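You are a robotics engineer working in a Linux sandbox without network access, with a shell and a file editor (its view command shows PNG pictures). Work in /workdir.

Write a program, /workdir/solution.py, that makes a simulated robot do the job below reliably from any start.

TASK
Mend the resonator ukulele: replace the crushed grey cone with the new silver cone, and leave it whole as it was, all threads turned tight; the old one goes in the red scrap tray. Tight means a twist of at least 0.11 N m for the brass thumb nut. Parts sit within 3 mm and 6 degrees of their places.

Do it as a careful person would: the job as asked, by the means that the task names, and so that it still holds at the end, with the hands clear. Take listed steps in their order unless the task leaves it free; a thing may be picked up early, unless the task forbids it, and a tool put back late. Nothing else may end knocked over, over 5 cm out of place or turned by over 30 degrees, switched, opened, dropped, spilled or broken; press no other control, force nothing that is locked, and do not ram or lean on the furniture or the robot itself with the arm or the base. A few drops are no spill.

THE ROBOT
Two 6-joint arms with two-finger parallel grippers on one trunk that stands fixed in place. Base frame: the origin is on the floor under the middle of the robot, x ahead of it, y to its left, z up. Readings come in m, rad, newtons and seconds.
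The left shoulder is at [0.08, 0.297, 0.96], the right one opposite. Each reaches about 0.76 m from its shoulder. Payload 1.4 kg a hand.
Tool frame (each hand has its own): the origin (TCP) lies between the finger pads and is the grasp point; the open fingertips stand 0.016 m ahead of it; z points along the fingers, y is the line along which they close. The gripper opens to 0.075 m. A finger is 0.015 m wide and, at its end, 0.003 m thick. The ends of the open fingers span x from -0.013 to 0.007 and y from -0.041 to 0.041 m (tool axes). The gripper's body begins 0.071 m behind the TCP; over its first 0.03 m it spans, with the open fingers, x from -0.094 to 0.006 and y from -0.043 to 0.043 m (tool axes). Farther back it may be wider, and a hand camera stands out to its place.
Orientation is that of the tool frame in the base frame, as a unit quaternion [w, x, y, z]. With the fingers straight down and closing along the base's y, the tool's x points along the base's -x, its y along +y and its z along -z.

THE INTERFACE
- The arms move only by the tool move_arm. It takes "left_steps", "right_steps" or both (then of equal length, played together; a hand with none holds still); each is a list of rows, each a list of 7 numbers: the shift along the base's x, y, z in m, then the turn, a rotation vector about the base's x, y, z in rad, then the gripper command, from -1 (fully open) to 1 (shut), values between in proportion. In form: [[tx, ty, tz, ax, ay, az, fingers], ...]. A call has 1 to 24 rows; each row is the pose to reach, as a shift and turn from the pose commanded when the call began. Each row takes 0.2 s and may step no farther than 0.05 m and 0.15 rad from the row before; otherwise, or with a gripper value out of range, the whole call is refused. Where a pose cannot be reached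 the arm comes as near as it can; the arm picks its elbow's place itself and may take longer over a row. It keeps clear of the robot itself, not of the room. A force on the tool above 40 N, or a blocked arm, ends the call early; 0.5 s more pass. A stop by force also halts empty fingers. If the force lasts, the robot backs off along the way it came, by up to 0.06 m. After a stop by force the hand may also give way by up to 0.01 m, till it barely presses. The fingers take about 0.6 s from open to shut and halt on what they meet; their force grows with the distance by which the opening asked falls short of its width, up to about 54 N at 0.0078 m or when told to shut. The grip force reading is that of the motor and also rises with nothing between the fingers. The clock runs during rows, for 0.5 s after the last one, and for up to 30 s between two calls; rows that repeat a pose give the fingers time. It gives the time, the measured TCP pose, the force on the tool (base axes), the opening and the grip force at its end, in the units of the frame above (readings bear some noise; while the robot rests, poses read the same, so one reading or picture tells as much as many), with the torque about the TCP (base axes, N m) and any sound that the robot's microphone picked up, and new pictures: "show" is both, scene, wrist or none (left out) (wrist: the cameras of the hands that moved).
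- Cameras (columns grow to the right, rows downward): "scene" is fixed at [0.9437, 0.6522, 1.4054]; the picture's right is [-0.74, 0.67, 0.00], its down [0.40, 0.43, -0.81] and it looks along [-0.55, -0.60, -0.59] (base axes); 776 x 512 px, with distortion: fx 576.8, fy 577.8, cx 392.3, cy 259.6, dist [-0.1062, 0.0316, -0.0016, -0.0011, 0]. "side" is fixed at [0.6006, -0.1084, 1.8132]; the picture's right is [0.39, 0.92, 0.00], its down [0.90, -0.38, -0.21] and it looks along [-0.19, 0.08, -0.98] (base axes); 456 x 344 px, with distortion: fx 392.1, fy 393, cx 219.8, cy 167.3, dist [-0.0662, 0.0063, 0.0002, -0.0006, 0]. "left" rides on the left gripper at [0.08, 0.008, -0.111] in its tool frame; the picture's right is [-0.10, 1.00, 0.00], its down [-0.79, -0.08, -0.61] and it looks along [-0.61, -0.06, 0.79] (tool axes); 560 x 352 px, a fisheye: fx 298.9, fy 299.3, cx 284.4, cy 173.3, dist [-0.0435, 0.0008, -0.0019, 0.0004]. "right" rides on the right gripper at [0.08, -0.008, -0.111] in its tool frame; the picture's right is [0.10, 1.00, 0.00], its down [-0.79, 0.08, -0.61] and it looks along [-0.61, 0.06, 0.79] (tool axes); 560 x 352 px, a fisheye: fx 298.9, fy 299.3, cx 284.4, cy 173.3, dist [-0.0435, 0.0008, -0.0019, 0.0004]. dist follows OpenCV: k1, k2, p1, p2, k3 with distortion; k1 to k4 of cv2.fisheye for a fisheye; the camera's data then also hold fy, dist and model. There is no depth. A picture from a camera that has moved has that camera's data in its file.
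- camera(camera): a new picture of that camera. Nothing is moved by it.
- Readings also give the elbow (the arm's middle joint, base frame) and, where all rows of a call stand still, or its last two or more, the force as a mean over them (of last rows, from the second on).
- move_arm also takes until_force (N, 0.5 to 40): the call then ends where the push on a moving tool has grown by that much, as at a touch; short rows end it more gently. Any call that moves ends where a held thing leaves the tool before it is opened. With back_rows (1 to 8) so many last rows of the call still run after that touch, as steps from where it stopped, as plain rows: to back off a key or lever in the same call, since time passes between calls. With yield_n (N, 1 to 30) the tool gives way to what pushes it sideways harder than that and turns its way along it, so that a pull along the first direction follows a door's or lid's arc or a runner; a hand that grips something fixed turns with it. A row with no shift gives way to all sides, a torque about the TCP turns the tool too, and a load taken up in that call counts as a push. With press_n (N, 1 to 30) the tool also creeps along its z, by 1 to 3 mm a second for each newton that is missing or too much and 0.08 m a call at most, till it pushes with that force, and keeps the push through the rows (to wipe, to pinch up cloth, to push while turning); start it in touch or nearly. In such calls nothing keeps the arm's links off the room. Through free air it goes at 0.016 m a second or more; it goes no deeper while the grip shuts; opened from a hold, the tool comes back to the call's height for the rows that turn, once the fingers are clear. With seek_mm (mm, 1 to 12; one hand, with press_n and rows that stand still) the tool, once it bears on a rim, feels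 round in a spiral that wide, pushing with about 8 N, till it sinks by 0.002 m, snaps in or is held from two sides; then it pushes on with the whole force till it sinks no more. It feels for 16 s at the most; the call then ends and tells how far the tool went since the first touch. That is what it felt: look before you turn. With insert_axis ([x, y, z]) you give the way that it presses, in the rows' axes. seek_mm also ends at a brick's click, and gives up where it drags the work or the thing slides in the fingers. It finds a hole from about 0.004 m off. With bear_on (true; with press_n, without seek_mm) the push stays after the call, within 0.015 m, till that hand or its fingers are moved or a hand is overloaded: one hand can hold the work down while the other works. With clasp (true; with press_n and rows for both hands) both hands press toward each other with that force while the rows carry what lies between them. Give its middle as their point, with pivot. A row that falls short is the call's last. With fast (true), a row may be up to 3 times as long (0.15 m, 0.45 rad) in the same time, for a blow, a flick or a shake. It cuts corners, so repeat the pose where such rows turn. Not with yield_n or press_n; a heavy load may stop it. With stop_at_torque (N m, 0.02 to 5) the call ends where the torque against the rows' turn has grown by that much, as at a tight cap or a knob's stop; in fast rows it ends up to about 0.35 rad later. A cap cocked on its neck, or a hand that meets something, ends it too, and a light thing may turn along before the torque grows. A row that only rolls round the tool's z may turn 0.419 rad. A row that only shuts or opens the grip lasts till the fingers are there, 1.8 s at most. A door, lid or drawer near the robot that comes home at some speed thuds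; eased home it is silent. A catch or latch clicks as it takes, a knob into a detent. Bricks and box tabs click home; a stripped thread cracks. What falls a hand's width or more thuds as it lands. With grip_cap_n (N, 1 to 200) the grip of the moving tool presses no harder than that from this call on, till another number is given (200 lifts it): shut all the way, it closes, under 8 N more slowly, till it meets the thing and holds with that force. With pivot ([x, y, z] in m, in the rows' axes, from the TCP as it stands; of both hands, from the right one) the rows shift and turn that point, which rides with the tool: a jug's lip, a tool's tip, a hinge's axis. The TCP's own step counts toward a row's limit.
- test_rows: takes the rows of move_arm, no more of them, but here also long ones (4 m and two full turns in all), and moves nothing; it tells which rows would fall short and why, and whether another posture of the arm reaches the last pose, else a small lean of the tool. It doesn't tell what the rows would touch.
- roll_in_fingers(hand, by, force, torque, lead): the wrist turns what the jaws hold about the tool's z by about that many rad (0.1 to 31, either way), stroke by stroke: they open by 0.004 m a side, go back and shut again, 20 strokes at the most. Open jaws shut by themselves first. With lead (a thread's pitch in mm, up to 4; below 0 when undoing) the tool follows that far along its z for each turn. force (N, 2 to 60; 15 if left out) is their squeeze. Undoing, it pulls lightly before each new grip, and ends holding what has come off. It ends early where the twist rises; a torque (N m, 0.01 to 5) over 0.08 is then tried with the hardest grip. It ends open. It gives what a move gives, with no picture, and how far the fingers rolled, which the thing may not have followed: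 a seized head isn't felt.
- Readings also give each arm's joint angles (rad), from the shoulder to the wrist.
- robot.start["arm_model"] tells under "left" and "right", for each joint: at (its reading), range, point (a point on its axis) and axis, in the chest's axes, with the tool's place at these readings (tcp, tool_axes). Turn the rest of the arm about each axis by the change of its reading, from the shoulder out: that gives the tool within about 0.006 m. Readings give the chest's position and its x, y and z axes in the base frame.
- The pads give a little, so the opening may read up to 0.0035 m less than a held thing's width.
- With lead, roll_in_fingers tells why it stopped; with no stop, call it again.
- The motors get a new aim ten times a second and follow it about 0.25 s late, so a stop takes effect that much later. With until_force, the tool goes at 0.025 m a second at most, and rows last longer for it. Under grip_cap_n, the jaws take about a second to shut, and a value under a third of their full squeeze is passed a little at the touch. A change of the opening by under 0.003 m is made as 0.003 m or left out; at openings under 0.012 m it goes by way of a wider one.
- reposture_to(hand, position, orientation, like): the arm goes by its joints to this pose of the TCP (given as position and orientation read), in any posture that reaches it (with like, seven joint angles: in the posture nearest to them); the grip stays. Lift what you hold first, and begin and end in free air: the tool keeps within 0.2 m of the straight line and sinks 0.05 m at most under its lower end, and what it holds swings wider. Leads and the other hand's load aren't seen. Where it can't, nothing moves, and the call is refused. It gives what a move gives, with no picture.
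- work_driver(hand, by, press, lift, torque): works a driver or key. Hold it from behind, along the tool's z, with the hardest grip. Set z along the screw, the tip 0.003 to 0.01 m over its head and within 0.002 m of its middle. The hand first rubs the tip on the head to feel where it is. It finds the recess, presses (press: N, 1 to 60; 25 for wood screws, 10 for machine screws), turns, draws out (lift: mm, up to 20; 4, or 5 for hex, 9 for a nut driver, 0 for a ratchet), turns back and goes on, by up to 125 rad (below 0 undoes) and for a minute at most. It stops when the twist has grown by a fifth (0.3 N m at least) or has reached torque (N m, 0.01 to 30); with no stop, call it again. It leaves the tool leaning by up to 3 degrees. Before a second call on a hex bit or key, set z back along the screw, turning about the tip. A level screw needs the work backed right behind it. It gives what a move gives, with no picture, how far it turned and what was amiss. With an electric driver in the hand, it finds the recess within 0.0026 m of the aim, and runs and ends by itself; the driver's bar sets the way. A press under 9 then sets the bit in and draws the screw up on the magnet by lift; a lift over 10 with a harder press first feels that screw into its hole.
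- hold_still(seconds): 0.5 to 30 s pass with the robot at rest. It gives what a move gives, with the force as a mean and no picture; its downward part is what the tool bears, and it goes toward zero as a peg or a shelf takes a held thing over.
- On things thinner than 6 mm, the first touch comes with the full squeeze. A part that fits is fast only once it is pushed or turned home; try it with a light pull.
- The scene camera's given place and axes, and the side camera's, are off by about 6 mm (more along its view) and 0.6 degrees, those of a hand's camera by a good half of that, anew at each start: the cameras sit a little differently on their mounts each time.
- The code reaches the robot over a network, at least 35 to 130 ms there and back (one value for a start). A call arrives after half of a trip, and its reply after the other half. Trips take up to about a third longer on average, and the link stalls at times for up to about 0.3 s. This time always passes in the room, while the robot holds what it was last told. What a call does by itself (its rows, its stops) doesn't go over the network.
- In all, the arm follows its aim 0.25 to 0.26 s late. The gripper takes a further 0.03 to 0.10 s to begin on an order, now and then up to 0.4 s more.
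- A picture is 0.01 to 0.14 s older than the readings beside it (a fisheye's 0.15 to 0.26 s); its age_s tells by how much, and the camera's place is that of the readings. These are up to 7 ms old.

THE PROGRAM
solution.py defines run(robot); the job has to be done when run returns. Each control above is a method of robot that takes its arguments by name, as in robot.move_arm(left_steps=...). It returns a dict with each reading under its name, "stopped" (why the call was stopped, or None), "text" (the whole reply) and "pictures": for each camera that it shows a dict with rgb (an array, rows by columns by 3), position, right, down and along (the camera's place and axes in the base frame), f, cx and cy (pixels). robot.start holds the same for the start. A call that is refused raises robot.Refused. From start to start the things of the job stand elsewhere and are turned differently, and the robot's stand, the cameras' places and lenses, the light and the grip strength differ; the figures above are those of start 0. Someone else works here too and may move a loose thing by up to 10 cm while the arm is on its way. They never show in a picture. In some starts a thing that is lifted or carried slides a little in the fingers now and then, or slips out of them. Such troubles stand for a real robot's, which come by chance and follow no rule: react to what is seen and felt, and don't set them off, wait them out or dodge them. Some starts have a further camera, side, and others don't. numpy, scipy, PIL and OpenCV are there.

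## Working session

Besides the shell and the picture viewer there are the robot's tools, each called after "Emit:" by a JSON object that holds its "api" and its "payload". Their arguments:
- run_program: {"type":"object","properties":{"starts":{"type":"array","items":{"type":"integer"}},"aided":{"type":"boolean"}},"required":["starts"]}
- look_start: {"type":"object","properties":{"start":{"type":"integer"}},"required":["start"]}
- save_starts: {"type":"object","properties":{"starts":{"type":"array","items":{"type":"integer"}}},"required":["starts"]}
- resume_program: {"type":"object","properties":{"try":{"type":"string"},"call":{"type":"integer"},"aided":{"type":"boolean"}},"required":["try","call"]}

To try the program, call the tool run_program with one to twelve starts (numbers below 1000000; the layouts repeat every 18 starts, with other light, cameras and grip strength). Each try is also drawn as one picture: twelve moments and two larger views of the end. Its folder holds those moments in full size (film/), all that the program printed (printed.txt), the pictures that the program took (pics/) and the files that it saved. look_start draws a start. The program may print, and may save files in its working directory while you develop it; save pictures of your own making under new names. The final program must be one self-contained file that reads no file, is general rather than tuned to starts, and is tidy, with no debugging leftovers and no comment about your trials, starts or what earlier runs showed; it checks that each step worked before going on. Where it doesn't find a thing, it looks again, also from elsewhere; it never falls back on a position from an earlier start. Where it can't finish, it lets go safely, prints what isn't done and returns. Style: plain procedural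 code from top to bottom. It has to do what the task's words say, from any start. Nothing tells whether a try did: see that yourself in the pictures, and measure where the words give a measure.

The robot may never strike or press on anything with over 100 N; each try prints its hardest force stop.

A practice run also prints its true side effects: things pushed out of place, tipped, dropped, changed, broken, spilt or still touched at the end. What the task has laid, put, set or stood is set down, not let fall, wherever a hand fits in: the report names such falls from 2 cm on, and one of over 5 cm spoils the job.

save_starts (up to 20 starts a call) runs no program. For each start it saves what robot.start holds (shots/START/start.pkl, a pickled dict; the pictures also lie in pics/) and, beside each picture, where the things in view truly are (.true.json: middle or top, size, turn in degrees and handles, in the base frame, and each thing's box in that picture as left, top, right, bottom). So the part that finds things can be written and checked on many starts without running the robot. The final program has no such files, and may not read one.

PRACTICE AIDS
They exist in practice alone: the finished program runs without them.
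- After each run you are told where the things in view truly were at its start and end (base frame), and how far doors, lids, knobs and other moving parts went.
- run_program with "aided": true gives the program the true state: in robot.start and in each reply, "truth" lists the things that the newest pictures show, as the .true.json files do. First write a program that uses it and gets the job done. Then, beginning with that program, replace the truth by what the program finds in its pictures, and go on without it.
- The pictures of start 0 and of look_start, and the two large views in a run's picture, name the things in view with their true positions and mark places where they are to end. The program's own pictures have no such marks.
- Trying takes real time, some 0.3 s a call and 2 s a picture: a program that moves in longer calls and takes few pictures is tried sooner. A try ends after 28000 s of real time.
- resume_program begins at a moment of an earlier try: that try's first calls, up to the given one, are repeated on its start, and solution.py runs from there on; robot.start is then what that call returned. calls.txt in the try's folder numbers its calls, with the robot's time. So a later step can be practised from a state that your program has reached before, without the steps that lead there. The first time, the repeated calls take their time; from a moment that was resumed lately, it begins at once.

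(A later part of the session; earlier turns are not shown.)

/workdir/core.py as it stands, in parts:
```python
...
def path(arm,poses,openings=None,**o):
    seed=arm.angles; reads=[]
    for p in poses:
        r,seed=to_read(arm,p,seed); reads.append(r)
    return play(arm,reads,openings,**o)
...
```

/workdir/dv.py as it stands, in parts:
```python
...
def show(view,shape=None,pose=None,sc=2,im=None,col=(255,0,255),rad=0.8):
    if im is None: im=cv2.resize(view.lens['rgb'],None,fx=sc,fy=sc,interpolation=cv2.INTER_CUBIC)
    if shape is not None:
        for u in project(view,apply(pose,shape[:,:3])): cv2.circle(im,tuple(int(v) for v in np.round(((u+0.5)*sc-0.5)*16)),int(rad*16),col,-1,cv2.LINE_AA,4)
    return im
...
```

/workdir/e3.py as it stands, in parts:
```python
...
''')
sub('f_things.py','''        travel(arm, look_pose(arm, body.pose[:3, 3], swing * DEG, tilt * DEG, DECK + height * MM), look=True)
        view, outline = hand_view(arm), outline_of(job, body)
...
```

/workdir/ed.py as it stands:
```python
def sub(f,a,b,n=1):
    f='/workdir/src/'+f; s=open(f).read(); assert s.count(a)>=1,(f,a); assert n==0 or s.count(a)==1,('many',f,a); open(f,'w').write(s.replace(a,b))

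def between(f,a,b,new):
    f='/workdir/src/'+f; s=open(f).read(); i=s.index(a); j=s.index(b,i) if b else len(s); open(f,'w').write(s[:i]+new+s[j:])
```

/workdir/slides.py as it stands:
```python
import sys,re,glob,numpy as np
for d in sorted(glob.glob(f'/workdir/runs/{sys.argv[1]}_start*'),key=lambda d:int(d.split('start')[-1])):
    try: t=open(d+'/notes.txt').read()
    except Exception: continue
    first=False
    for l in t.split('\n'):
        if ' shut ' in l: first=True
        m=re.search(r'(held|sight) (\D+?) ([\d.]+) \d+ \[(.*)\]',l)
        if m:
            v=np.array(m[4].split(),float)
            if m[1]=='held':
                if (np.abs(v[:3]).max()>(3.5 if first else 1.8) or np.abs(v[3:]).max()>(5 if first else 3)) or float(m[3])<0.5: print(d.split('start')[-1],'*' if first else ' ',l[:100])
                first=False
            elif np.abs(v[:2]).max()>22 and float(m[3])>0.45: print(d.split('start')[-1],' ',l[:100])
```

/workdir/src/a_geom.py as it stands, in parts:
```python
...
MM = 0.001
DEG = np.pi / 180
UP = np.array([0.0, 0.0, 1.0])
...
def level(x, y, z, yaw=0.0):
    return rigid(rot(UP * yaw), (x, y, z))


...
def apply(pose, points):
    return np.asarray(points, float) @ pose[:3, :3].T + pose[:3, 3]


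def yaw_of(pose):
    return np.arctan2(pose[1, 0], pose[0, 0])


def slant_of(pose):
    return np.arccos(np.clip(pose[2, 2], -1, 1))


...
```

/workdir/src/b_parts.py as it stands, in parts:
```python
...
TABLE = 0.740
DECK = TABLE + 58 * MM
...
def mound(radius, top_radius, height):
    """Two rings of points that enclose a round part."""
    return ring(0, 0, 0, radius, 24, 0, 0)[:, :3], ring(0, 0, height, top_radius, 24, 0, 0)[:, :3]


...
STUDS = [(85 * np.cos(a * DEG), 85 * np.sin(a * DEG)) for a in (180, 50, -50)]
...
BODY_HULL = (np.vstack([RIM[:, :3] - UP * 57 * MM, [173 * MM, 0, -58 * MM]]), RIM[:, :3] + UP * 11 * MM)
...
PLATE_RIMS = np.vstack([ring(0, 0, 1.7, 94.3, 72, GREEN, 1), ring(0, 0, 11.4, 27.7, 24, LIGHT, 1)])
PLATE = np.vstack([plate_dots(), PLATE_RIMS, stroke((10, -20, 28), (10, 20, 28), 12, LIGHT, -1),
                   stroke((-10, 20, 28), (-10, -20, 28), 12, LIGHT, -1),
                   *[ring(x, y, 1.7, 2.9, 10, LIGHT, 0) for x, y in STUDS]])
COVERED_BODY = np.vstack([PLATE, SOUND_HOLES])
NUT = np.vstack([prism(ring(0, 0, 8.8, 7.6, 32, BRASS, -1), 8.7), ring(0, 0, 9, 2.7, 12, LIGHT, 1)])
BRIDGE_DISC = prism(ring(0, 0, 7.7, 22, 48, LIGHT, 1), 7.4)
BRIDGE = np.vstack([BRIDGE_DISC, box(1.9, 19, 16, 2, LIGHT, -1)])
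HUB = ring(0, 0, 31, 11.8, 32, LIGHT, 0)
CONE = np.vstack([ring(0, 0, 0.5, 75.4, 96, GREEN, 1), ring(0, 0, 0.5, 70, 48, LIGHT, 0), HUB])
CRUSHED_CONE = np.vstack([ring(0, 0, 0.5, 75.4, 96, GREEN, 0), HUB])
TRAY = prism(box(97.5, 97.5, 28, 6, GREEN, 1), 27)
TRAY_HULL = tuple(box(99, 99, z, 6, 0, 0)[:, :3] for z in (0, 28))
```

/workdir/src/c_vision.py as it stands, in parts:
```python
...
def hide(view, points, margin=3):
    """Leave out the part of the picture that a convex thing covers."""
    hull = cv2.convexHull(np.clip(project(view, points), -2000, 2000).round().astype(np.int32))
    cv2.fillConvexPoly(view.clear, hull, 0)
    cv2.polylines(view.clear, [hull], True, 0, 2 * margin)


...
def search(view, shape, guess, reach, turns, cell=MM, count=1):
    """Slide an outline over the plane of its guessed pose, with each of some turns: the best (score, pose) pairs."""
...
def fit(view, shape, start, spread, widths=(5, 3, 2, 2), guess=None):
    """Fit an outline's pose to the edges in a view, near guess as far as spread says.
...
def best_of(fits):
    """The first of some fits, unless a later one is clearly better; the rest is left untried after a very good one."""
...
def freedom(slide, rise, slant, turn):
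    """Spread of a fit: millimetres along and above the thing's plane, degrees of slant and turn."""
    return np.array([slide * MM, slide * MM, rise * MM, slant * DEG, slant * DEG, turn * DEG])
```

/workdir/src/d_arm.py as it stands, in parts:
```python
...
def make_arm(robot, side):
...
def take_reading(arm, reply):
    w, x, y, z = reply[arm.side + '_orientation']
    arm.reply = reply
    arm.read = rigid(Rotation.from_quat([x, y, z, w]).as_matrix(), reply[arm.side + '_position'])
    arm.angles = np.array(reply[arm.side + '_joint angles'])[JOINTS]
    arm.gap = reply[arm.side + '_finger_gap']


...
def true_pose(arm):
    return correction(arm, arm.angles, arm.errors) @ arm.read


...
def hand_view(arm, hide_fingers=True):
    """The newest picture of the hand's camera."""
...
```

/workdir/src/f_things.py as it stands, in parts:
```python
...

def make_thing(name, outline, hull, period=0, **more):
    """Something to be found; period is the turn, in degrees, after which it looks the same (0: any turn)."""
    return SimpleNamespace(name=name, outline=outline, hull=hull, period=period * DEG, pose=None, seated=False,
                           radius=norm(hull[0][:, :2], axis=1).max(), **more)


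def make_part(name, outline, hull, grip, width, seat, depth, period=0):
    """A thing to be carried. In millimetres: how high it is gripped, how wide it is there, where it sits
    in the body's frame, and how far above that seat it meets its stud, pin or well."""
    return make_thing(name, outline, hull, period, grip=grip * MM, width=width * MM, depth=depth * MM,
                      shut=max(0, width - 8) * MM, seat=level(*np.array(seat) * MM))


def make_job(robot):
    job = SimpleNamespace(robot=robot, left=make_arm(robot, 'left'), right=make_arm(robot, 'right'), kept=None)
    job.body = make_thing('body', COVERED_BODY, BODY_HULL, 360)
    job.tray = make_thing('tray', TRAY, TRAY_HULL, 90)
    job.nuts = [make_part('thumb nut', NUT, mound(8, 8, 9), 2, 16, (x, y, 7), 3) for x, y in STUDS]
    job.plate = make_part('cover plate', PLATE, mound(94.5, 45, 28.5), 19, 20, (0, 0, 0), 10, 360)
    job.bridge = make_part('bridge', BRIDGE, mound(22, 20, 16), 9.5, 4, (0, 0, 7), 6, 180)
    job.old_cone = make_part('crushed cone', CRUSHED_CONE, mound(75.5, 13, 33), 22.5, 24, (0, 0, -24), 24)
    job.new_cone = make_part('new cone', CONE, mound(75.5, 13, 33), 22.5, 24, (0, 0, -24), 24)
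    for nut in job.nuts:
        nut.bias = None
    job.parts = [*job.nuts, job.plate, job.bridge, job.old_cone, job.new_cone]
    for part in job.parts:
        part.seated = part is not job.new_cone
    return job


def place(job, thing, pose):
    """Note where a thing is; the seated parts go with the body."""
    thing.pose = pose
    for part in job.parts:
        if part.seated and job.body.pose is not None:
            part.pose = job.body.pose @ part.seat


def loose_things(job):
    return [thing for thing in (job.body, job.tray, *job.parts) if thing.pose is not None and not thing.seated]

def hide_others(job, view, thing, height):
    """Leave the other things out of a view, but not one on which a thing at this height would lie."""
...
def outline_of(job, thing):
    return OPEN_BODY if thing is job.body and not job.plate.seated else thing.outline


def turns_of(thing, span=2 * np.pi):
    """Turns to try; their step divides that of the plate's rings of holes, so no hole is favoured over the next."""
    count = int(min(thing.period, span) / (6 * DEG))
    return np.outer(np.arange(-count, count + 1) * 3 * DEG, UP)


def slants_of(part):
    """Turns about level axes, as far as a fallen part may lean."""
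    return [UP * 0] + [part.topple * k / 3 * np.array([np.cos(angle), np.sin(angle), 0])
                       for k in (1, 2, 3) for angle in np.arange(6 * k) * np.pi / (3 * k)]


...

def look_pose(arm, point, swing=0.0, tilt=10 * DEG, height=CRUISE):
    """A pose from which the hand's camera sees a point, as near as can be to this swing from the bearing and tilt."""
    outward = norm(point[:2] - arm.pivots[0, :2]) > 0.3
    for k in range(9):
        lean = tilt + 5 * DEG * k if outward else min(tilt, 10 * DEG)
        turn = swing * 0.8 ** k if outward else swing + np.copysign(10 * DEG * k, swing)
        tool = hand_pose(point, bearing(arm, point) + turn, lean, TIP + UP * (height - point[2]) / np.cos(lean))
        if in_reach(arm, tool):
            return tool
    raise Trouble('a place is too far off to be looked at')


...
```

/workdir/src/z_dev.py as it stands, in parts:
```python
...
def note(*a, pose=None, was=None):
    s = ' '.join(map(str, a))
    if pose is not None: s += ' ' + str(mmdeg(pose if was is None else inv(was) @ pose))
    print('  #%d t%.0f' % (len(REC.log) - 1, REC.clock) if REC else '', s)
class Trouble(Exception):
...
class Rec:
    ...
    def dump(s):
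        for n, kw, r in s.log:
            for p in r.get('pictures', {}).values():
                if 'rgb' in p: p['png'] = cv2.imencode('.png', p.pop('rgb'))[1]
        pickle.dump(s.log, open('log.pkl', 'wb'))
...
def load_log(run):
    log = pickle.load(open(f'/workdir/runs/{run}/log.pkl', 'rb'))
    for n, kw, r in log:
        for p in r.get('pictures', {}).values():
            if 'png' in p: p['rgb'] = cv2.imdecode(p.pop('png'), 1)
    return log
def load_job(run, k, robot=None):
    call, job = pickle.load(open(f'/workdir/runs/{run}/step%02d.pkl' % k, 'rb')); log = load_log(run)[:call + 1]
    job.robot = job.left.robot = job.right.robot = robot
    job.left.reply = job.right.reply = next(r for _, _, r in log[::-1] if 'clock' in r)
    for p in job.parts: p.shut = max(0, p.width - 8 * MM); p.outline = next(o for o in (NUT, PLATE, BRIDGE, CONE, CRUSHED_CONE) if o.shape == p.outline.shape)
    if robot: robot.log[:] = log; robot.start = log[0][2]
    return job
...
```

```bash
cd /workdir && cat src/y_run.py src/z_dev.py build.py anyp.py t45.py x4.py
```

```text
# ---------------------------------------------------------------- the job

def look_over(job):
    """Find the body, the tray and the new cone, map the table, and keep a place free for the plate."""
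    arm = job.left
    park(job.right)
    if not arm.ready:
        prepare_arm(job, arm)
    views = table_views(arm)
    seen = fixed_views(job)
    for thing in (job.tray, job.new_cone):
        if thing.pose is None:
            thing.pose = next(iter(likely_poses(job, seen + views, thing, [TABLE])), None)
    if not job.new_cone.seated:
        locate(job, arm, job.new_cone)
    locate(job, arm, job.body)
    map_table(job, views)
    if job.plate.seated:
        job.kept = choose_grip(job, arm, job.plate, free_spots(job, arm, job.plate)).goal
    truth('cone', 'plate', 'tray')


def take_off(job, part):
    """Take a nut, the plate or the bridge off the body and set it on the table."""
    arm = job.left
    if not part.seated:
        locate(job, arm, part)
        if part.pose[2, 3] < TABLE + 15 * MM:
            return
    if part.seated and part.outline is NUT:
        unscrew(job, arm, part)
    else:
        if part is job.plate:
            travel(arm, look_pose(arm, job.kept[:3, 3], height=CRUISE + 0.03), look=True)
            check_spot(job, arm, part, job.kept)
        fetch(job, arm, part, lambda: free_spots(job, arm, part))
    set_aside(job, arm)


def tray_seat(job, arm):
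    """The place for the crushed cone in the tray's frame: a little toward the arm from the middle of its floor."""
    x, y, _ = apply(inv(job.tray.pose), arm.pivots[0])
    return level(*np.clip([x / 40, y / 40], -8 * MM, 8 * MM), 4 * MM)


def in_tray(job):
    middle = (inv(job.tray.pose) @ job.old_cone.pose)[:3, 3]
    return not job.old_cone.seated and abs(middle[:2]).max() < 23 * MM and middle[2] < 12 * MM


def scrap_old_cone(job):
    """Lay the crushed cone in the tray, with the arm that needs to lean less for it."""
    cone, leans = job.old_cone, {}
    if job.tray.pose is None:
        locate(job, job.left, job.tray)
    for arm in (job.left, job.right):
        try:
            grip = choose_grip(job, arm, cone, [job.tray.pose @ tray_seat(job, arm)])
            leans[arm.side] = max(grip.tilt, 35 * DEG) + 1 - grip.spare
        except Trouble:
            leans[arm.side] = np.inf
    arm, idle = (job.left, job.right) if leans['left'] < leans['right'] + DEG else (job.right, job.left)
    park(idle)
    if not arm.ready:
        prepare_arm(job, arm)
    locate(job, arm, job.tray)
    fetch(job, arm, cone, lambda: [job.tray.pose @ tray_seat(job, arm)])
    seat = bring_over(job, arm, job.tray, tray_seat(job, arm))
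    lower_onto(arm, job.tray.pose @ seat)
    locate(job, arm, job.tray)
    if not (sight(job, arm, cone) and in_tray(job)):
        raise Trouble('the crushed cone does not lie in the tray')
    park(job.right)


def put_back(job, part):
    """Seat the new cone, the bridge or the plate in the body, and check by a picture that it sits right."""
    arm, body, keyed = job.left, job.body, bool(part.period)
    fetch(job, arm, part, lambda: [body.pose @ part.seat], keyed)
    press_home(job, arm, bring_over(job, arm, body, part.seat, keyed))
    release(arm)
    sight(job, arm, body)
    seat = body.pose @ part.seat
    outline, spread = (HUB, freedom(2, 0.2, 0.01, 0.01)) if part is job.new_cone else (part.outline, freedom(2, 2, 1, 2))
    found = fit(hand_view(arm), outline, seat, spread, (6, 4, 2, 2))
    off = untwist(inv(seat) @ found.pose)
    note('seated', part.name, round(found.share, 2), pose=found.pose, was=seat)
    if found.share < (0.3 if part is job.new_cone else 0.5) or norm(off[:3]) > 3 * MM or norm(off[3:]) > 4 * DEG:
        raise Trouble(f'the {part.name} does not sit right')
    part.seated = True
    place(job, body, body.pose)
    if part is job.new_cone:
        job.bridge.seat[:2, 3] = off[:2]


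def finish(job):
    park(job.left)
    park(job.right)


def list_steps(job):
    return [('look over the table', look_over),
            *[(f'take off thumb nut {k + 1}', take_off, nut) for k, nut in enumerate(job.nuts)],
            ('take off the cover plate', take_off, job.plate),
            ('take off the bridge', take_off, job.bridge),
            ('lay the crushed cone in the tray', scrap_old_cone),
            ('seat the new cone', put_back, job.new_cone),
            ('put the bridge back', put_back, job.bridge),
            ('put the cover plate back', put_back, job.plate),
            *[(f'screw on thumb nut {k + 1}', screw_on, nut) for k, nut in enumerate(job.nuts)],
            ('draw the hands back', finish)]


def free_hands(job):
    for arm in (job.left, job.right):
        for _ in range(3):
            with suppress(Trouble, job.robot.Refused):
                let_go(job, arm)
                break


def attempt(job, step, *parts):
    """Do a step; after a mishap, free the hands, look the table over and begin it afresh. Gives what defeated it."""
    for tries in range(4):
        try:
            if tries:
                look_over(job)
            step(job, *parts)
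            return None
        except (Trouble, job.robot.Refused) as trouble:
            mishap = str(trouble)
            note('TROUBLE', trouble)
            free_hands(job)
    return mishap


def run(robot):
    job = make_job(robot)
    steps = list_steps(job)
    for k, (_, step, *parts) in enumerate(steps):
        mishap = attempt(job, step, *parts)
        if mishap is not None:
            print(f'Stopped, as {mishap}. Not done:', '; '.join(words for words, *_ in steps[k:]))
            return


# ================================================================ development only
import pickle, time, sys
np.set_printoptions(precision=1, suppress=True, linewidth=170)
REC = None
def mmdeg(T): x = untwist(T); return np.r_[x[:3] * 1e3, np.degrees(x[3:])].round(1)
def note(*a, pose=None, was=None):
    s = ' '.join(map(str, a))
    if pose is not None: s += ' ' + str(mmdeg(pose if was is None else inv(was) @ pose))
    print('  #%d t%.0f' % (len(REC.log) - 1, REC.clock) if REC else '', s)
class Trouble(Exception):
    def __init__(s, *a): super().__init__(*a); note('raised:', *a)
def truth(*names):
    r = next((r for _, _, r in REC.log[::-1] if r.get('truth')), {})
    out = []
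    for t in r.get('truth', []):
        if any(n in t['name'] for n in names): out.append(' '.join(map(str, (t['name'].split()[-1], t.get('centre'), t.get('yaw'), t.get('tilt') or '', t.get('foot_top_z')[0]))))
    if out: print('        TRUE', ' | '.join(out))
def packed(r):
    return {**r, 'pictures': {n: {**{k: v for k, v in p.items() if k != 'rgb'}, 'png': cv2.imencode('.png', p['rgb'])[1]} for n, p in r.get('pictures', {}).items()}}
class Rec:
    def __init__(s, robot): s._r = robot; s.start = robot.start; s.Refused = robot.Refused; s.log = [('start', {}, robot.start)]; s.clock = 0
    def __getattr__(s, n):
        f = getattr(s._r, n)
        def g(**kw):
            try: r = f(**kw)
            except s.Refused as e:
                print('REFUSED', n, e); s.log.append((n, kw, {'refused': str(e)})); raise
            s.log.append((n, kw, packed(r))); s.clock = r.get('clock', s.clock)
            ex = [l for l in r['text'].split('\n') if not l.startswith(('left_', 'right_', 'clock', 'chest', 'left joints', 'right joints'))]
            if r.get('stopped') or (ex and n != 'camera'): print('  #%d t%.0f' % (len(s.log) - 1, s.clock), 'REPLY', r.get('stopped'), ex)
            return r
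        return g
    def dump(s):
        for n, kw, r in s.log:
            for p in r.get('pictures', {}).values():
                if 'rgb' in p: p['png'] = cv2.imencode('.png', p.pop('rgb'))[1]
        pickle.dump(s.log, open('log.pkl', 'wb'))
def checkpoint(job, k):
    robot = job.robot; keep = (job.left.reply, job.right.reply)
    job.robot = job.left.robot = job.right.robot = job.left.reply = job.right.reply = None
    pickle.dump((len(robot.log) - 1, job), open('step%02d.pkl' % k, 'wb'))
    job.robot = job.left.robot = job.right.robot = robot; job.left.reply, job.right.reply = keep
def load_log(run):
    log = pickle.load(open(f'/workdir/runs/{run}/log.pkl', 'rb'))
    for n, kw, r in log:
        for p in r.get('pictures', {}).values():
            if 'png' in p: p['rgb'] = cv2.imdecode(p.pop('png'), 1)
    return log
def load_job(run, k, robot=None):
    call, job = pickle.load(open(f'/workdir/runs/{run}/step%02d.pkl' % k, 'rb')); log = load_log(run)[:call + 1]
    job.robot = job.left.robot = job.right.robot = robot
    job.left.reply = job.right.reply = next(r for _, _, r in log[::-1] if 'clock' in r)
    for p in job.parts: p.shut = max(0, p.width - 8 * MM); p.outline = next(o for o in (NUT, PLATE, BRIDGE, CONE, CRUSHED_CONE) if o.shape == p.outline.shape)
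    if robot: robot.log[:] = log; robot.start = log[0][2]
    return job
DROP = {}
_play = play
def play(arm, reads, openings, **options):
    if DROP.get('rows') is not None and holds(arm) and 'fast' not in options:
        up = [i for i, r in enumerate(reads) if r[2, 3] - (arm.read[2, 3] - true_pose(arm)[2, 3]) > arm.came_from[2, 3] + 8 * MM or DROP.get('up')]
        up = [i for i in up if not np.allclose(reads[i], ([arm.aim] + list(reads))[i])]
        if up: DROP['up'] = True
        if DROP['rows'] < len(up):
            n = up[DROP['rows']]; DROP.clear(); wide = arm.load.width + 5 * MM; options.pop('show', None)
            rr = (list(reads) + [reads[-1]] * 2)[:n + 2][:24]
            _play(arm, rr, list(openings[:n]) + [wide] * (len(rr) - n), **options)
            _play(arm, [arm.aim] * 3, [arm.load.shut] * 3)
            note('DROPPED', arm.load.name, pose=true_pose(arm) @ arm.held)
            raise Trouble('dropped')
        DROP['rows'] -= len(up)
    _play(arm, reads, openings, **options)
def run(robot):
    global REC
    robot = REC = Rec(robot); t0 = time.time()
    import io; real_out = sys.stdout; buf = sys.stdout = io.StringIO()
    try:
        if RESUME:
            import glob
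            def far(d):
                j = pickle.load(open(d + '/step%02d.pkl' % RESUME[1], 'rb'))[1]
                return norm(j.left.read[:3, 3] - robot.start['left_position']) + norm(j.right.read[:3, 3] - robot.start['right_position'])
            d = min((f.rsplit('/', 1)[0] for f in glob.glob(f'/workdir/runs/{RESUME[0]}*/step%02d.pkl' % RESUME[1])), key=far); print('resumed from', d, far(d))
        job = load_job(d.split('/')[-1], RESUME[1], robot) if RESUME else make_job(robot)
        steps = list_steps(job); k = 90
        for k in range(RESUME[1] if RESUME else 0, min(LAST + 1, len(steps))):
            checkpoint(job, k); print('STEP', k, steps[k][0], 'call', len(robot.log) - 1, 't', robot.clock, 'real %.0f' % (time.time() - t0))
            try: e = attempt(job, *steps[k][1:]) if RETRY else steps[k][1](job, *steps[k][2:])
            except (Trouble, robot.Refused) as x: e = str(x)
            if e is not None:
                print('GAVE UP', e); break
        else:
            checkpoint(job, k + 1); print('END call', len(robot.log) - 1, 't', robot.clock, 'real %.0f' % (time.time() - t0))
            try:
                if EXTRA: exec(open('/workdir/' + EXTRA).read(), {**globals(), 'job': job})
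            except Exception as e:
                import traceback; traceback.print_exc(file=sys.stdout); print('GAVE extra', repr(e))
    finally:
        robot.dump(); sys.stdout = real_out; open('notes.txt', 'w').write(buf.getvalue())
        print('\n'.join(l[:150] for l in buf.getvalue().split('\n') if any(w in l for w in ('TROUBLE', 'GAVE', 'END', 'REFUSED'))))
"""build.py [dev] [last=N] [resume=run:step] [extra=file]"""
import sys, glob, re
o = dict(a.split('=') if '=' in a else (a, 1) for a in sys.argv[1:])
s = ''.join(open(f).read() for f in sorted(glob.glob('/workdir/src/[a-y]_*.py')))
if 'dev' in o:
    r = o.get('resume'); r = (r.split(':')[0], int(r.split(':')[1])) if r else None
    s += open('/workdir/src/z_dev.py').read() + f"LAST = {o.get('last', 99)}\nRESUME = {r!r}\nRETRY = {'noretry' not in o}\nEXTRA = {o.get('extra')!r}\n"
    if r:
        import pickle
        for f in sorted(glob.glob(f'/workdir/runs/{r[0]}*/step%02d.pkl' % r[1])): print(f.split('/')[3], 'resume at call', pickle.load(open(f, 'rb'))[0])
else:
    s = re.sub(r'(?m)^ *(if [^:\n]*: )?(note|truth)\(.*\n', '', s)
compile(s, 'solution.py', 'exec'); open(o.get('out', '/workdir/solution.py'), 'w').write(s); print(s.count('\n'), 'lines')
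def prep(job):
    for p in job.parts:
        p.rims={id(PLATE):PLATE_RIMS,id(BRIDGE):BRIDGE_DISC}.get(id(p.outline),p.outline); p.topple=(90 if p.outline is NUT else 45 if p.outline is BRIDGE else 30)*DEG
def any_pose(job, view, part):
    for twin in job.parts:
        if twin is not part and twin.width == part.width and twin.pose is not None:
            hide(view, apply(twin.pose, np.vstack(twin.hull)))
    cell, fits = np.clip(part.radius / 20, MM, 3 * MM), []
    guesses = [search(view, part.rims, level(*part.pose[:2, 3], height), 0.13, slants_of(part), cell)[0]
               for height in np.arange(TABLE, DECK + 0.04, 0.012)]
    for _, guess in sorted(guesses, key=lambda pair: -pair[0])[:5]:
        guess = fit(view, part.rims, guess, freedom(5, 10, part.topple / DEG / 4, 0.01), (8, 5, 3, 2)).pose
        guess = search(view, part.outline, guess, 3 * MM, turns_of(part))[0][1]
        fits.append(fit(view, part.outline, guess, freedom(3, 5, 3, 3)))
    return max(fits, key=lambda found: found.hits)
from dv import *
import re, ast
from multiprocessing import Pool
exec(open('/workdir/anyp.py').read())
cases=[]
for s in (0,2,3,5,6,8,9,11,14,17):
    k=50
    for l in open(f'runs/036_start{s}/notes.txt'):
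        m=re.search(r'SNAP (\D+) (\[.*?\]) from (\[.*?\]) (\(.*\)|None)',l)
        if m: cases.append((s,k,m[1],eval(m[2]),eval(m[3]),eval(m[4]))); k+=1
cases=[c for c in cases if any(w in c[2] for w in sys.argv[1:])]
def one(case):
    s,k,name,cs,p,t=case; run=f'036_start{s}'; job=load_job(run,k); log=load_log(run)
    part=job.nuts[k-50] if 'nut' in name else next(q for q in job.parts if q.name==name)
    prep(job)
    tb=next(t for c in range(cs[0],0,-1) for t in log[c][2].get('truth',[]) if 'ukulele' in t['name'])
    yaw=tb['yaw']*DEG; off=job.body.pose[:2,3]-(np.array(tb['centre'][:2])-0.0372*np.array([np.cos(yaw),np.sin(yaw)]))
    part.pose=level(*p); out=f'{s:2} {k} {name[-6:]} tilt {t[1]:3} z {t[0][2]} d {norm(np.array(t[0][:2])-p[:2])*1e3:3.0f}:'; ims=[]; t0=time.time()
    for c in cs:
        v=view_at(job,log,c,next(iter(log[c][2]['pictures']))); f=any_pose(job,v,part)
        mid=apply(f.pose,UP*part.hull[1][0,2]/2+(UP*0.002 if 'cone' in name else 0)); e=(mid-np.array(t[0])-np.r_[off,0])*1e3
        out+=f' | {f.share:.2f} {f.hits:3} sl {slant_of(f.pose)/DEG:3.0f} e {e[0]:4.0f}{e[1]:4.0f}{e[2]:4.0f}'
        ims.append(show(v,part.outline,f.pose,sc=1,rad=0.6))
    return out+' %.0fs'%(time.time()-t0),ims
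cv2.setNumThreads(1)
with Pool(2) as P: R=P.map(one,cases)
for o,_ in R: print(o)
pickle.dump([(c[:3],r[1]) for c,r in zip(cases,R)],open('v/ims.pkl','wb'))
arm = job.left
rng = np.random.default_rng(int(sum(job.robot.start['left_joint angles']) * 1e6 + job.robot.start['pictures']['left']['f'] * 1e4) % 2**31)
def snap(part):
    arm.load = None; set_fingers(arm, 0.075); p = apply(true_pose(arm), TIP); p[2] = DECK - 0.02; c = []
    move(arm, raised(aimed_pose(arm), max(0, CRUISE + 0.03 - apply(aimed_pose(arm), TIP)[2])))
    for sw in (0, -70, 70):
        try: travel(arm, look_pose(arm, p, sw * DEG, 10 * DEG, CRUISE + 0.03), look=True); c.append(len(job.robot.log) - 1)
        except Trouble: pass
    key = {'thumb nut': 'thumb nut', 'cover plate': 'cover plate', 'bridge': 'bridge', 'crushed cone': 'crushed', 'new cone': 'new silver'}[part.name]
    ts = [t for k in c for t in job.robot.log[k][2]['truth'] if key in t['name']]
    t = min(ts, key=lambda t: norm(np.array(t['centre'][:2]) - p[:2]) + (abs(t['centre'][2] - 0.805) < 0.001 and t['tilt'] == 0 and t['yaw'] == yaw0)) if ts else None
    note('SNAP', part.name, c, 'from', p.round(3).tolist(), t and (t['centre'], t['tilt'], t['foot_top_z']), 'r', t and round(1e3 * norm(np.array(t['centre'][:2]) - job.body.pose[:2, 3])))
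    checkpoint(job, 50 + len([1 for f in __import__('os').listdir('.') if f.startswith('step5')]))
    part.pose = None
yaw0 = next(t['yaw'] for n, kw, r in job.robot.log[::-1] for t in r.get('truth', []) if 'ukulele' in t['name'])
def dropping(part, lo, hi, step, *a):
    DROP.clear(); DROP['rows'] = int(rng.integers(lo, hi)); note('plan', part.name, DROP)
    try: step(job, *a)
    except Trouble as e:
        if str(e) == 'dropped':
            global arm
            arm = job.left if job.left.load else job.right
            snap(part); park(job.right); arm = job.left
        else: let_go(job, job.left); let_go(job, job.right)
    DROP.clear()
for nut in job.nuts: dropping(nut, 0, 8, take_off, nut)
dropping(job.plate, 90, 91, take_off, job.plate)
dropping(job.bridge, 0, 8, take_off, job.bridge)
dropping(job.old_cone, 2, 20, scrap_old_cone)
dropping(job.new_cone, 3, 12, put_back, job.new_cone)
if job.plate.pose is not None and not job.plate.seated: dropping(job.plate, 3, 12, put_back, job.plate)
```

```bash
cd /workdir && cat ed.py dv.py | head -90; grep -n -A12 "STEP 4" runs/035_start1014/notes.txt | cut -c1-220; grep -n -B1 -A3 "left the tool" runs/035_start34/notes.txt | cut -c1-250; python3 slides.py 035 | tail -30
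```

```text
def sub(f,a,b,n=1):
    f='/workdir/src/'+f; s=open(f).read(); assert s.count(a)>=1,(f,a); assert n==0 or s.count(a)==1,('many',f,a); open(f,'w').write(s.replace(a,b))

def between(f,a,b,new):
    f='/workdir/src/'+f; s=open(f).read(); i=s.index(a); j=s.index(b,i) if b else len(s); open(f,'w').write(s[:i]+new+s[j:])
import glob as _g
for _f in sorted(_g.glob('/workdir/src/[a-z]_*.py')): exec(compile(open(_f).read(),_f,'exec'))
import json
np.set_printoptions(precision=3)
def save(name,rgb): cv2.imwrite(name,np.ascontiguousarray(np.uint8(np.clip(rgb,0,255))[...,::-1]))
def fake(start): return SimpleNamespace(start=start)
def show(view,shape=None,pose=None,sc=2,im=None,col=(255,0,255),rad=0.8):
    if im is None: im=cv2.resize(view.lens['rgb'],None,fx=sc,fy=sc,interpolation=cv2.INTER_CUBIC)
    if shape is not None:
        for u in project(view,apply(pose,shape[:,:3])): cv2.circle(im,tuple(int(v) for v in np.round(((u+0.5)*sc-0.5)*16)),int(rad*16),col,-1,cv2.LINE_AA,4)
    return im
def grid(ims,cols):
    H=max(m.shape[0] for m in ims); W=max(m.shape[1] for m in ims); o=np.zeros(((len(ims)+cols-1)//cols*H,cols*W,3),np.uint8)
    for k,m in enumerate(ims): o[k//cols*H:k//cols*H+m.shape[0],k%cols*W:k%cols*W+m.shape[1]]=m
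    return o
def truth_of(i):
    T={}
    for f in sorted(_g.glob(f'/workdir/shots/{i}/pics/*.true.json')):
        for t in json.load(open(f))['things']: T[t['name']]=t
    return T
def view_at(job,log,c,side='left',**k):
    arm=getattr(job,side); take_reading(arm,log[c][2]); return hand_view(arm,**k)
79:STEP 4 take off the cover plate call 106 t 337.1 real 701
80-  #107 t340 spot cover plate 1356 of 1787 green 1356
81-  #107 t340 grip left cover plate swing 61 tilt 10 spare 1 [506. 288. 740.   0.   0.   0.]
82-  #108 t342 sight body 0.96 473 [-1.6  2.2 -1.3 -0.   0.   0.2]
83-  #108 t342 grip left cover plate swing 61 tilt 10 spare 1 [506. 292. 740.   0.   0.   0.]
84-  #109 t344 sight body 0.96 462 [-0.2 -0.3 -0.8 -0.1  0.1 -0. ]
85-  #112 t347 shut cover plate 0.0196 54.0 [ 0.  -0.3  1.  -0.3 -0.1 -0. ]
86-        TRUE plate [0.403, 0.099, 0.836] -60.0  0.82
87-  #113 t349 sight body 1.0 62 [-0.1 -0.2  0.8 -0.1 -0.2 -0.2]
88-  #113 t349 lifted [-0.5 -0.4 22.7 -0.1  0.4  0.2]
89-  #113 t349 held cover plate 0.95 379 [ 0.1 -0.2  0.4  0.1  0.1  0. ]
90-  #114 t351 REPLY stopped in row 4 (left hand): the held thing left the tool; the commanded pose is now the measured one ['stopped in row 4 (left hand): the held thing left the tool; the commanded pose is now the meas
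91-  #114 t351 raised: stopped in row 4 (left hand): the held thing left the tool; the commanded pose is now the measured one
43-        TRUE body [0.528, 0.084, 0.774] -99.0  0.74 | nut [0.411, 0.192, 0.744] 114.0  0.74 | nut [0.589, 0.057, 0.805] -99.0  0.8 | nut [0.46, 0.077, 0.805] -99.0  0.8
44:  #85 t260 REPLY stopped in row 12 (left hand): the held thing left the tool; the commanded pose is now the measured one ['stopped in row 12 (left hand): the held thing left the tool; the commanded pose is now the measured one']
45:  #85 t260 raised: stopped in row 12 (left hand): the held thing left the tool; the commanded pose is now the measured one
46-  #85 t260 spun 29 0.0104 0.5 [0.3, 2.4, 0.7]
47-  #86 t262 sight body 0.86 284 [-3.3  2.   0.8  0.2 -0.3  1.2]
48-  #86 t262 nut height 0.98 43 6.4
49-        TRUE body [0.53, 0.085, 0.774] -98.0  0.74 | nut [0.411, 0.192, 0.744] 114.0  0.74 | nut [0.592, 0.059, 0.81] -85.0  0.805 | nut [0.463, 0.077, 0.805] -98.0  0.8
50:  #89 t267 REPLY stopped in row 9 (left hand): the held thing left the tool; the commanded pose is now the measured one ['stopped in row 9 (left hand): the held thing left the tool; the commanded pose is now the measured one']
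51:  #89 t267 raised: stopped in row 9 (left hand): the held thing left the tool; the commanded pose is now the measured one
52-  #89 t267 spun 1 0.0076 0.0 [-0.7, 1.9, 0.7]
53-  #91 t269 sight body 0.85 273 [ 1.6 -0.3  0.1  0.3 -0.2 -0. ]
54-  #91 t269 nut height 0.95 42 6.4
--
92-  #135 t376 shut cover plate 0.0194 40.0 [-0.5  0.   0.7  0.3 -0.1 -0. ]
93:  #136 t378 REPLY stopped in row 6 (left hand): the held thing left the tool; the commanded pose is now the measured one ['stopped in row 6 (left hand): the held thing left the tool; the commanded pose is now the measured one']
94:  #136 t378 raised: stopped in row 6 (left hand): the held thing left the tool; the commanded pose is now the measured one
95:  #136 t378 TROUBLE stopped in row 6 (left hand): the held thing left the tool; the commanded pose is now the measured one
96-  #151 t408 sight new cone 0.84 131 [-0.1  0.1 -0.3  0.4  0.1 -0. ]
97-  #152 t412 sight body 0.54 79 [ 1.4 -0.1  0.1 -0.   0.1 -0.1]
98-  #153 t417 sight body 0.62 88 [ 2.4  0.4  1.  -0.   0.  -0.5]
19 *   #154 t464 held crushed cone 0.38 42 [ 0.1  0.1  0.9  0.1 -0.2 -0. ]
19     #232 t609 held thumb nut 1.0 44 [-0.3 -3.3 -3.9  1.9 -0.1 -0. ]
19     #312 t842 held thumb nut 1.0 44 [-0.2 -3.6 -3.9  0.3  0.   0. ]
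22 *   #143 t418 held crushed cone 0.49 45 [-0.2 -0.8  1.5 -0.3  0.2 -0. ]
22     #223 t563 held thumb nut 0.98 43 [-0.3 -3.3 -4.   1.  -0.  -0. ]
22     #298 t760 held thumb nut 0.98 43 [-0.2 -3.7 -3.9  0.6  0.   0. ]
25     #97 t285 held thumb nut 0.73 32 [ 0.3 -0.   0.  -4.3  0.1 -0. ]
25     #236 t568 held thumb nut 0.95 42 [-0.2 -3.3 -3.9  1.8 -0.  -0. ]
25     #345 t847 held thumb nut 0.93 41 [-0.1 -2.7 -4.   1.  -0.  -0. ]
27     #227 t559 held thumb nut 0.95 42 [-0.3 -3.  -4.   1.2 -0.1 -0. ]
28     #210 t524 held thumb nut 0.95 42 [-0.3 -3.2 -4.   2.1  0.   0. ]
30     #139 t410 sight tray 0.93 86 [33.2 -8.3 -2.  -0.   0.5  0.5]
30     #172 t468 sight body 0.56 23 [-23.8 -14.9  -0.2  -0.1   0.2  -4. ]
30     #173 t470 sight body 1.0 109 [-25.2 -24.4  -1.9   0.2  -0.2  -0.6]
31 *   #157 t438 held crushed cone 0.32 36 [ 0.  -1.1  0.1 -0.1  0.2 -0. ]
31     #158 t442 held crushed cone 0.43 48 [-0.  -1.2  0.3 -0.5  0.2 -0. ]
31     #234 t571 held thumb nut 0.93 41 [-0.4 -3.4 -3.2 -0.5  0.  -0. ]
31     #320 t803 held thumb nut 1.0 44 [-0.1 -3.9 -3.9 -0.2 -0.1  0. ]
33     #76 t244 held thumb nut 0.75 33 [ 0.2  0.5  1.1 -3.1  0.  -0. ]
33     #139 t407 sight tray 0.87 74 [23.2  7.8 -3.4  0.   0.6  1.8]
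33     #223 t551 held thumb nut 0.91 40 [-0.3 -3.7 -3.9  1.6 -0.  -0. ]
34     #97 t279 held thumb nut 0.95 42 [ 0.4 -0.1 -0.  -3.3  0.  -0. ]
34     #351 t876 held thumb nut 0.98 43 [-0.1 -3.7 -3.9  0.9  0.   0. ]
1014     #184 t603 sight body 0.72 72 [108.1 -85.6  -0.2  -0.1  -0.4  92.4]
1014     #233 t797 sight body 0.69 69 [108.4 -85.8  -0.2   0.1  -0.3  92.6]
2009     #220 t523 held thumb nut 1.0 44 [-0.2 -3.1 -3.9  1.  -0.1 -0. ]
2009     #295 t720 held thumb nut 0.95 42 [-0.3 -2.9 -4.   1.8 -0.1 -0. ]
```

```bash
cd /workdir && cp -r src src_bak_038 && python3 - <<'EOF'
from ed import *
sub('a_geom.py', """    return np.arctan2(pose[1, 0], pose[0, 0])


def slant_of(pose):
    return np.arccos(np.clip(pose[2, 2], -1, 1))
""", """    return np.arctan2(pose[1, 0] - pose[0, 1], pose[0, 0] + pose[1, 1])


def levelled(pose):
    return level(*pose[:3, 3], yaw_of(pose))
""")
between('f_things.py', 'def make_thing(', 'def place(', '''def make_thing(name, outline, hull, period=0, **more):
    """Something to be found; period is the turn, in degrees, after which it looks the same (0: any turn).

    A thing is astray from a mishap till it is in the hand again: it may then lie askew, and on anything.
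    """
    return SimpleNamespace(name=name, outline=outline, hull=hull, period=period * DEG, pose=None, seated=False,
                           astray=False, radius=norm(hull[0][:, :2], axis=1).max(), **more)


def make_part(name, outline, hull, grip, width, seat, depth, period=0):
    """A thing to be carried. In millimetres: how high it is gripped, how wide it is there, where it sits
    in the body's frame, and how far above that seat it meets its stud, pin or well."""
    return make_thing(name, outline, hull, period, grip=grip * MM, width=width * MM, depth=depth * MM,
                      shut=max(0, width - 8) * MM, seat=level(*np.array(seat) * MM), rims=outline)


def make_job(robot):
    job = SimpleNamespace(robot=robot, left=make_arm(robot, 'left'), right=make_arm(robot, 'right'), kept=None)
    job.body = make_thing('body', COVERED_BODY, BODY_HULL, 360)
    job.tray = make_thing('tray', TRAY, TRAY_HULL, 90)
    job.nuts = [make_part('thumb nut', NUT, mound(8, 8, 9), 2, 16, (x, y, 7), 3) for x, y in STUDS]
    job.plate = make_part('cover plate', PLATE, mound(94.5, 45, 28.5), 19, 20, (0, 0, 0), 10, 360)
    job.bridge = make_part('bridge', BRIDGE, mound(22, 20, 16), 9.5, 4, (0, 0, 7), 6, 180)
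    job.old_cone = make_part('crushed cone', CRUSHED_CONE, mound(75.5, 13, 33), 22.5, 24, (0, 0, -24), 24)
    job.new_cone = make_part('new cone', CONE, mound(75.5, 13, 33), 22.5, 24, (0, 0, -24), 24)
    job.plate.rims, job.bridge.rims = PLATE_RIMS, BRIDGE_DISC
    for nut in job.nuts:
        nut.bias = None
    job.parts = [*job.nuts, job.plate, job.bridge, job.old_cone, job.new_cone]
    for part in job.parts:
        part.seated = part is not job.new_cone
    return job


def gone_astray(part, words):
    """Note that a part is not as it should be; gives the trouble to raise."""
    part.seated, part.astray = False, True
    return Trouble(f'the {part.name} {words}')


''')
between('f_things.py', 'def slants_of(', 'def look_pose(', '''def view_for(job, arm, thing):
    """The newest picture, without the other things; for one that is astray, only without those that look like it."""
    if arm.load:
        arm.load.pose = true_pose(arm) @ arm.held
    view = hand_view(arm)
    if not thing.astray:
        return hide_others(job, view, thing, thing.pose[2, 3])
    for twin in job.parts:
        if twin is not thing and twin.radius == thing.radius and twin.pose is not None:
            hide(view, apply(twin.pose, np.vstack(twin.hull)))
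    return view


def convincing(view, thing, found):
    """Whether a fit shows the thing; a cone's rim without a hub is but an edge of the well."""
    if found.share < (0.6 if thing.period else 0.45) or found.hits < 16:
        return False
    return not thing.name.endswith('cone') or fit(view, HUB, found.pose, freedom(1, 1, 0.1, 0.1), (2, 2)).hits >= 6


def sight(job, arm, thing, reach=0.02):
    """Whether the newest picture shows a thing within reach of where it was last; its pose is then renewed."""
    view, outline = view_for(job, arm, thing), outline_of(job, thing)
    last = thing.pose if thing.astray else levelled(thing.pose)
    spread = freedom(3, min(2, thing.radius / 0.012), 1.5 if thing.astray else 0.4, 2)
    searches = [(0, ()), (0.02, turns_of(thing, 0.25)), (reach, turns_of(thing))][:2 + (reach > 0.02)]
    guesses = (search(view, outline, last, span, turns, max(0.7 * MM, span / 90))[0][1] if span else last
               for span, turns in searches)
    found = best_of(fit(view, outline, guess, spread) for guess in guesses)
    note('sight', thing.name, round(found.share, 2), found.hits, pose=found.pose, was=last)
    if not convincing(view, thing, found):
        return False
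    place(job, thing, found.pose)
    return True


def askew_poses(view, part):
    """Poses of any height and slant in which a view suggests a part to lie, near where it was last."""
    slants = [UP * 0] + [10 * DEG * k * np.array([np.cos(angle), np.sin(angle), 0])
                         for k in (1, 2, 3) for angle in np.arange(6 * k) * np.pi / (3 * k)] * (part.outline is not NUT)
    cell = np.clip(part.radius / 20, MM, 3 * MM)
    for height in np.arange(TABLE, DECK + 0.04, min(0.012, part.radius / 2)):
        guess = search(view, part.rims, level(*part.pose[:2, 3], height), 0.13, slants, cell)[0][1]
        found = fit(view, part.rims, guess, freedom(5, min(10, part.radius / 0.004), 7, 0.01), (8, 5, 3, 2))
        if found.share > 0.35:
            yield search(view, part.outline, found.pose, 3 * MM, turns_of(part))[0][1]


def agreed_pose(views, part, pose):
    """Fit a part to several views in turn. Gives its pose and, for each view that bears that out, the edges' share."""
    for view in views * 2:
        found = fit(view, part.outline, pose, freedom(3, 3, 3, 3))
        pose = found.pose if convincing(view, part, found) else pose
    fits = [fit(view, part.outline, pose, freedom(1, 1, 0.5, 0.5), (3, 2, 2)) for view in views]
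    return pose, [found.share for view, found in zip(views, fits) if convincing(view, part, found)]


''')
EOF
cat > t46.py <<'EOF'
from dv import *
import re, ast
from multiprocessing import Pool
cases=[]
for s in (0,2,3,5,6,8,9,11,14,17):
    k=50
    for l in open(f'runs/036_start{s}/notes.txt'):
        m=re.search(r'SNAP (\D+) (\[.*?\]) from (\[.*?\]) (\(.*\)|None)',l)
        if m: cases.append((s,k,m[1],eval(m[2]),eval(m[3]),eval(m[4]))); k+=1
cases=[c for c in cases if any(w in c[2] for w in sys.argv[1:]) and c[5]]
def one(case):
    s,k,name,cs,p,t=case; run=f'036_start{s}'; job=load_job(run,k); log=load_log(run)
    part=job.nuts[k-50] if 'nut' in name else next(q for q in job.parts if q.name==name)
    tb=next(t for c in range(cs[0],0,-1) for t in log[c][2].get('truth',[]) if 'ukulele' in t['name'])
    yaw=tb['yaw']*DEG; off=job.body.pose[:2,3]-(np.array(tb['centre'][:2])-0.0372*np.array([np.cos(yaw),np.sin(yaw)]))
    part.pose=level(*p); part.astray=True; out=f'{s:2} {k} {name[-6:]} tilt {t[1]:3} z {t[0][2]} d {norm(np.array(t[0][:2])-p[:2])*1e3:3.0f}:'; t0=time.time()
    views=[]
    for c in cs:
        arm=getattr(job,next(iter(log[c][2]['pictures']))); take_reading(arm,log[c][2]); arm.load=None; views.append(view_for(job,arm,part))
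    R=[]
    for i,v in enumerate(views):
        for pose in askew_poses(v,part):
            pose,sh=agreed_pose(views[i:]+views[:i],part,pose); R.append((sum(sh),i,pose,sh))
    R.sort(key=lambda r:-r[0]); ims=[]; shown=[]
    for sc,i,pose,sh in R:
        if any(norm((pose-q)[:3,3])<0.005 for q in shown) or len(shown)>=2 or (shown and not sh): continue
        mid=apply(pose,UP*part.hull[1][0,2]/2+(UP*0.002 if 'cone' in name else 0)); e=(mid-np.array(t[0])-np.r_[off,0])*1e3
        out+=f' | v{i} {np.round(sh,2).tolist()} sl {np.arccos(pose[2,2])/DEG:3.0f} e {e[0]:4.0f}{e[1]:4.0f}{e[2]:4.0f}'; shown.append(pose)
    ims=[show(v,part.outline,R[0][2] if R else part.pose,sc=1,rad=0.6) for v in views]
    return out+' n%d %.0fs'%(len(R),time.time()-t0),ims
cv2.setNumThreads(1)
with Pool(2) as P: R=P.map(one,cases,1)
for o,_ in R: print(o)
pickle.dump([(c[:3],r[1]) for c,r in zip(cases,R)],open('v/ims_%s.pkl'%sys.argv[1],'wb'))
EOF
python3 - <<'EOF'
import sys; sys.path.insert(0,'/workdir')
from ed import *
sub('z_dev.py', "    if robot: robot.log[:] = log", """    for p in (job.body, job.tray, *job.parts): p.astray = getattr(p, 'astray', False); p.rims = PLATE_RIMS if p is job.plate else BRIDGE_DISC if p is job.bridge else p.outline
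    if robot: robot.log[:] = log""")
EOF
grep -n slant_of src/*.py; export OMP_NUM_THREADS=1; time python3 t46.py plate bridge
```

```text
 0 53 bridge tilt  90 z 0.02 d 510: | v0 [] sl  23 e  514  -5 761 n10 5s
 0 56  plate tilt   0 z 0.755 d  98: | v1 [0.83, 0.79, 0.93] sl   1 e    7 -12   1 n7 21s
 2 53 bridge tilt  17 z 0.789 d  49: | v2 [0.82, 0.89, 0.8] sl  17 e   -2  -0  -2 | v0 [0.8, 0.74] sl  18 e   -2  -7 -10 n26 8s
 2 56  plate tilt  22 z 0.789 d  63: | v0 [0.88, 0.92, 0.72] sl  22 e   -0   0   0 n11 28s
 3 53 bridge tilt 172 z 0.789 d  24: | v0 [0.66] sl   7 e    0  -0   6 | v2 [0.66] sl   3 e   12   6 -13 n24 7s
 3 56  plate tilt   0 z 0.755 d   4: | v1 [0.92, 0.91, 0.94] sl   0 e  -17  -2   1 n8 22s
 5 53 bridge tilt   0 z 0.813 d  43: | v0 [0.84, 0.84] sl   5 e   -1  -1   2 | v0 [0.79] sl   8 e   -4   3  10 n26 7s
 6 53 bridge tilt   0 z 0.813 d   1: | v0 [0.92, 0.78, 0.94] sl   0 e    0  -3   0 | v2 [0.74] sl  14 e    6   2 -18 n27 9s
 8 53 bridge tilt   0 z 0.813 d  13: | v1 [0.96, 0.99, 0.96] sl   0 e    1   1  -1 n27 8s
 8 55  plate tilt   0 z 0.755 d  99: | v0 [] sl  25 e   24 -35 -11 n15 36s
 9 53 bridge tilt   0 z 0.813 d  14: | v0 [0.93, 0.91, 0.9] sl   1 e    0  -2   1 | v2 [0.72] sl  11 e    8   5 -22 n27 8s
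 9 56  plate tilt   0 z 0.755 d  65: | v0 [0.97, 0.94, 0.89] sl   0 e  -17   0  -0 n7 20s
11 53 bridge tilt  20 z 0.754 d  23: | v0 [0.88, 0.98, 0.87] sl  19 e   -3  -2   1 | v1 [0.67] sl  24 e   -0  11  22 n23 7s
14 53 bridge tilt   0 z 0.813 d  34: | v0 [0.84, 0.94, 0.92] sl   2 e   -1  -2  -0 | v1 [0.6] sl  23 e    3 -18 -35 n27 8s
14 56  plate tilt   0 z 0.755 d  74: | v1 [0.86, 0.93, 0.92] sl   1 e   -2  -2   2 n8 22s
17 53 bridge tilt  16 z 0.789 d  18: | v2 [0.87, 0.66, 0.79] sl  12 e    1   2   3 | v0 [0.72] sl   3 e    3   4  11 n27 8s
17 56  plate tilt  22 z 0.789 d  26: | v0 [0.89, 0.93, 0.74] sl  21 e   -1  10  -0 n10 24s
real	2m21.406s
user	4m17.799s
sys	0m1.830s
```

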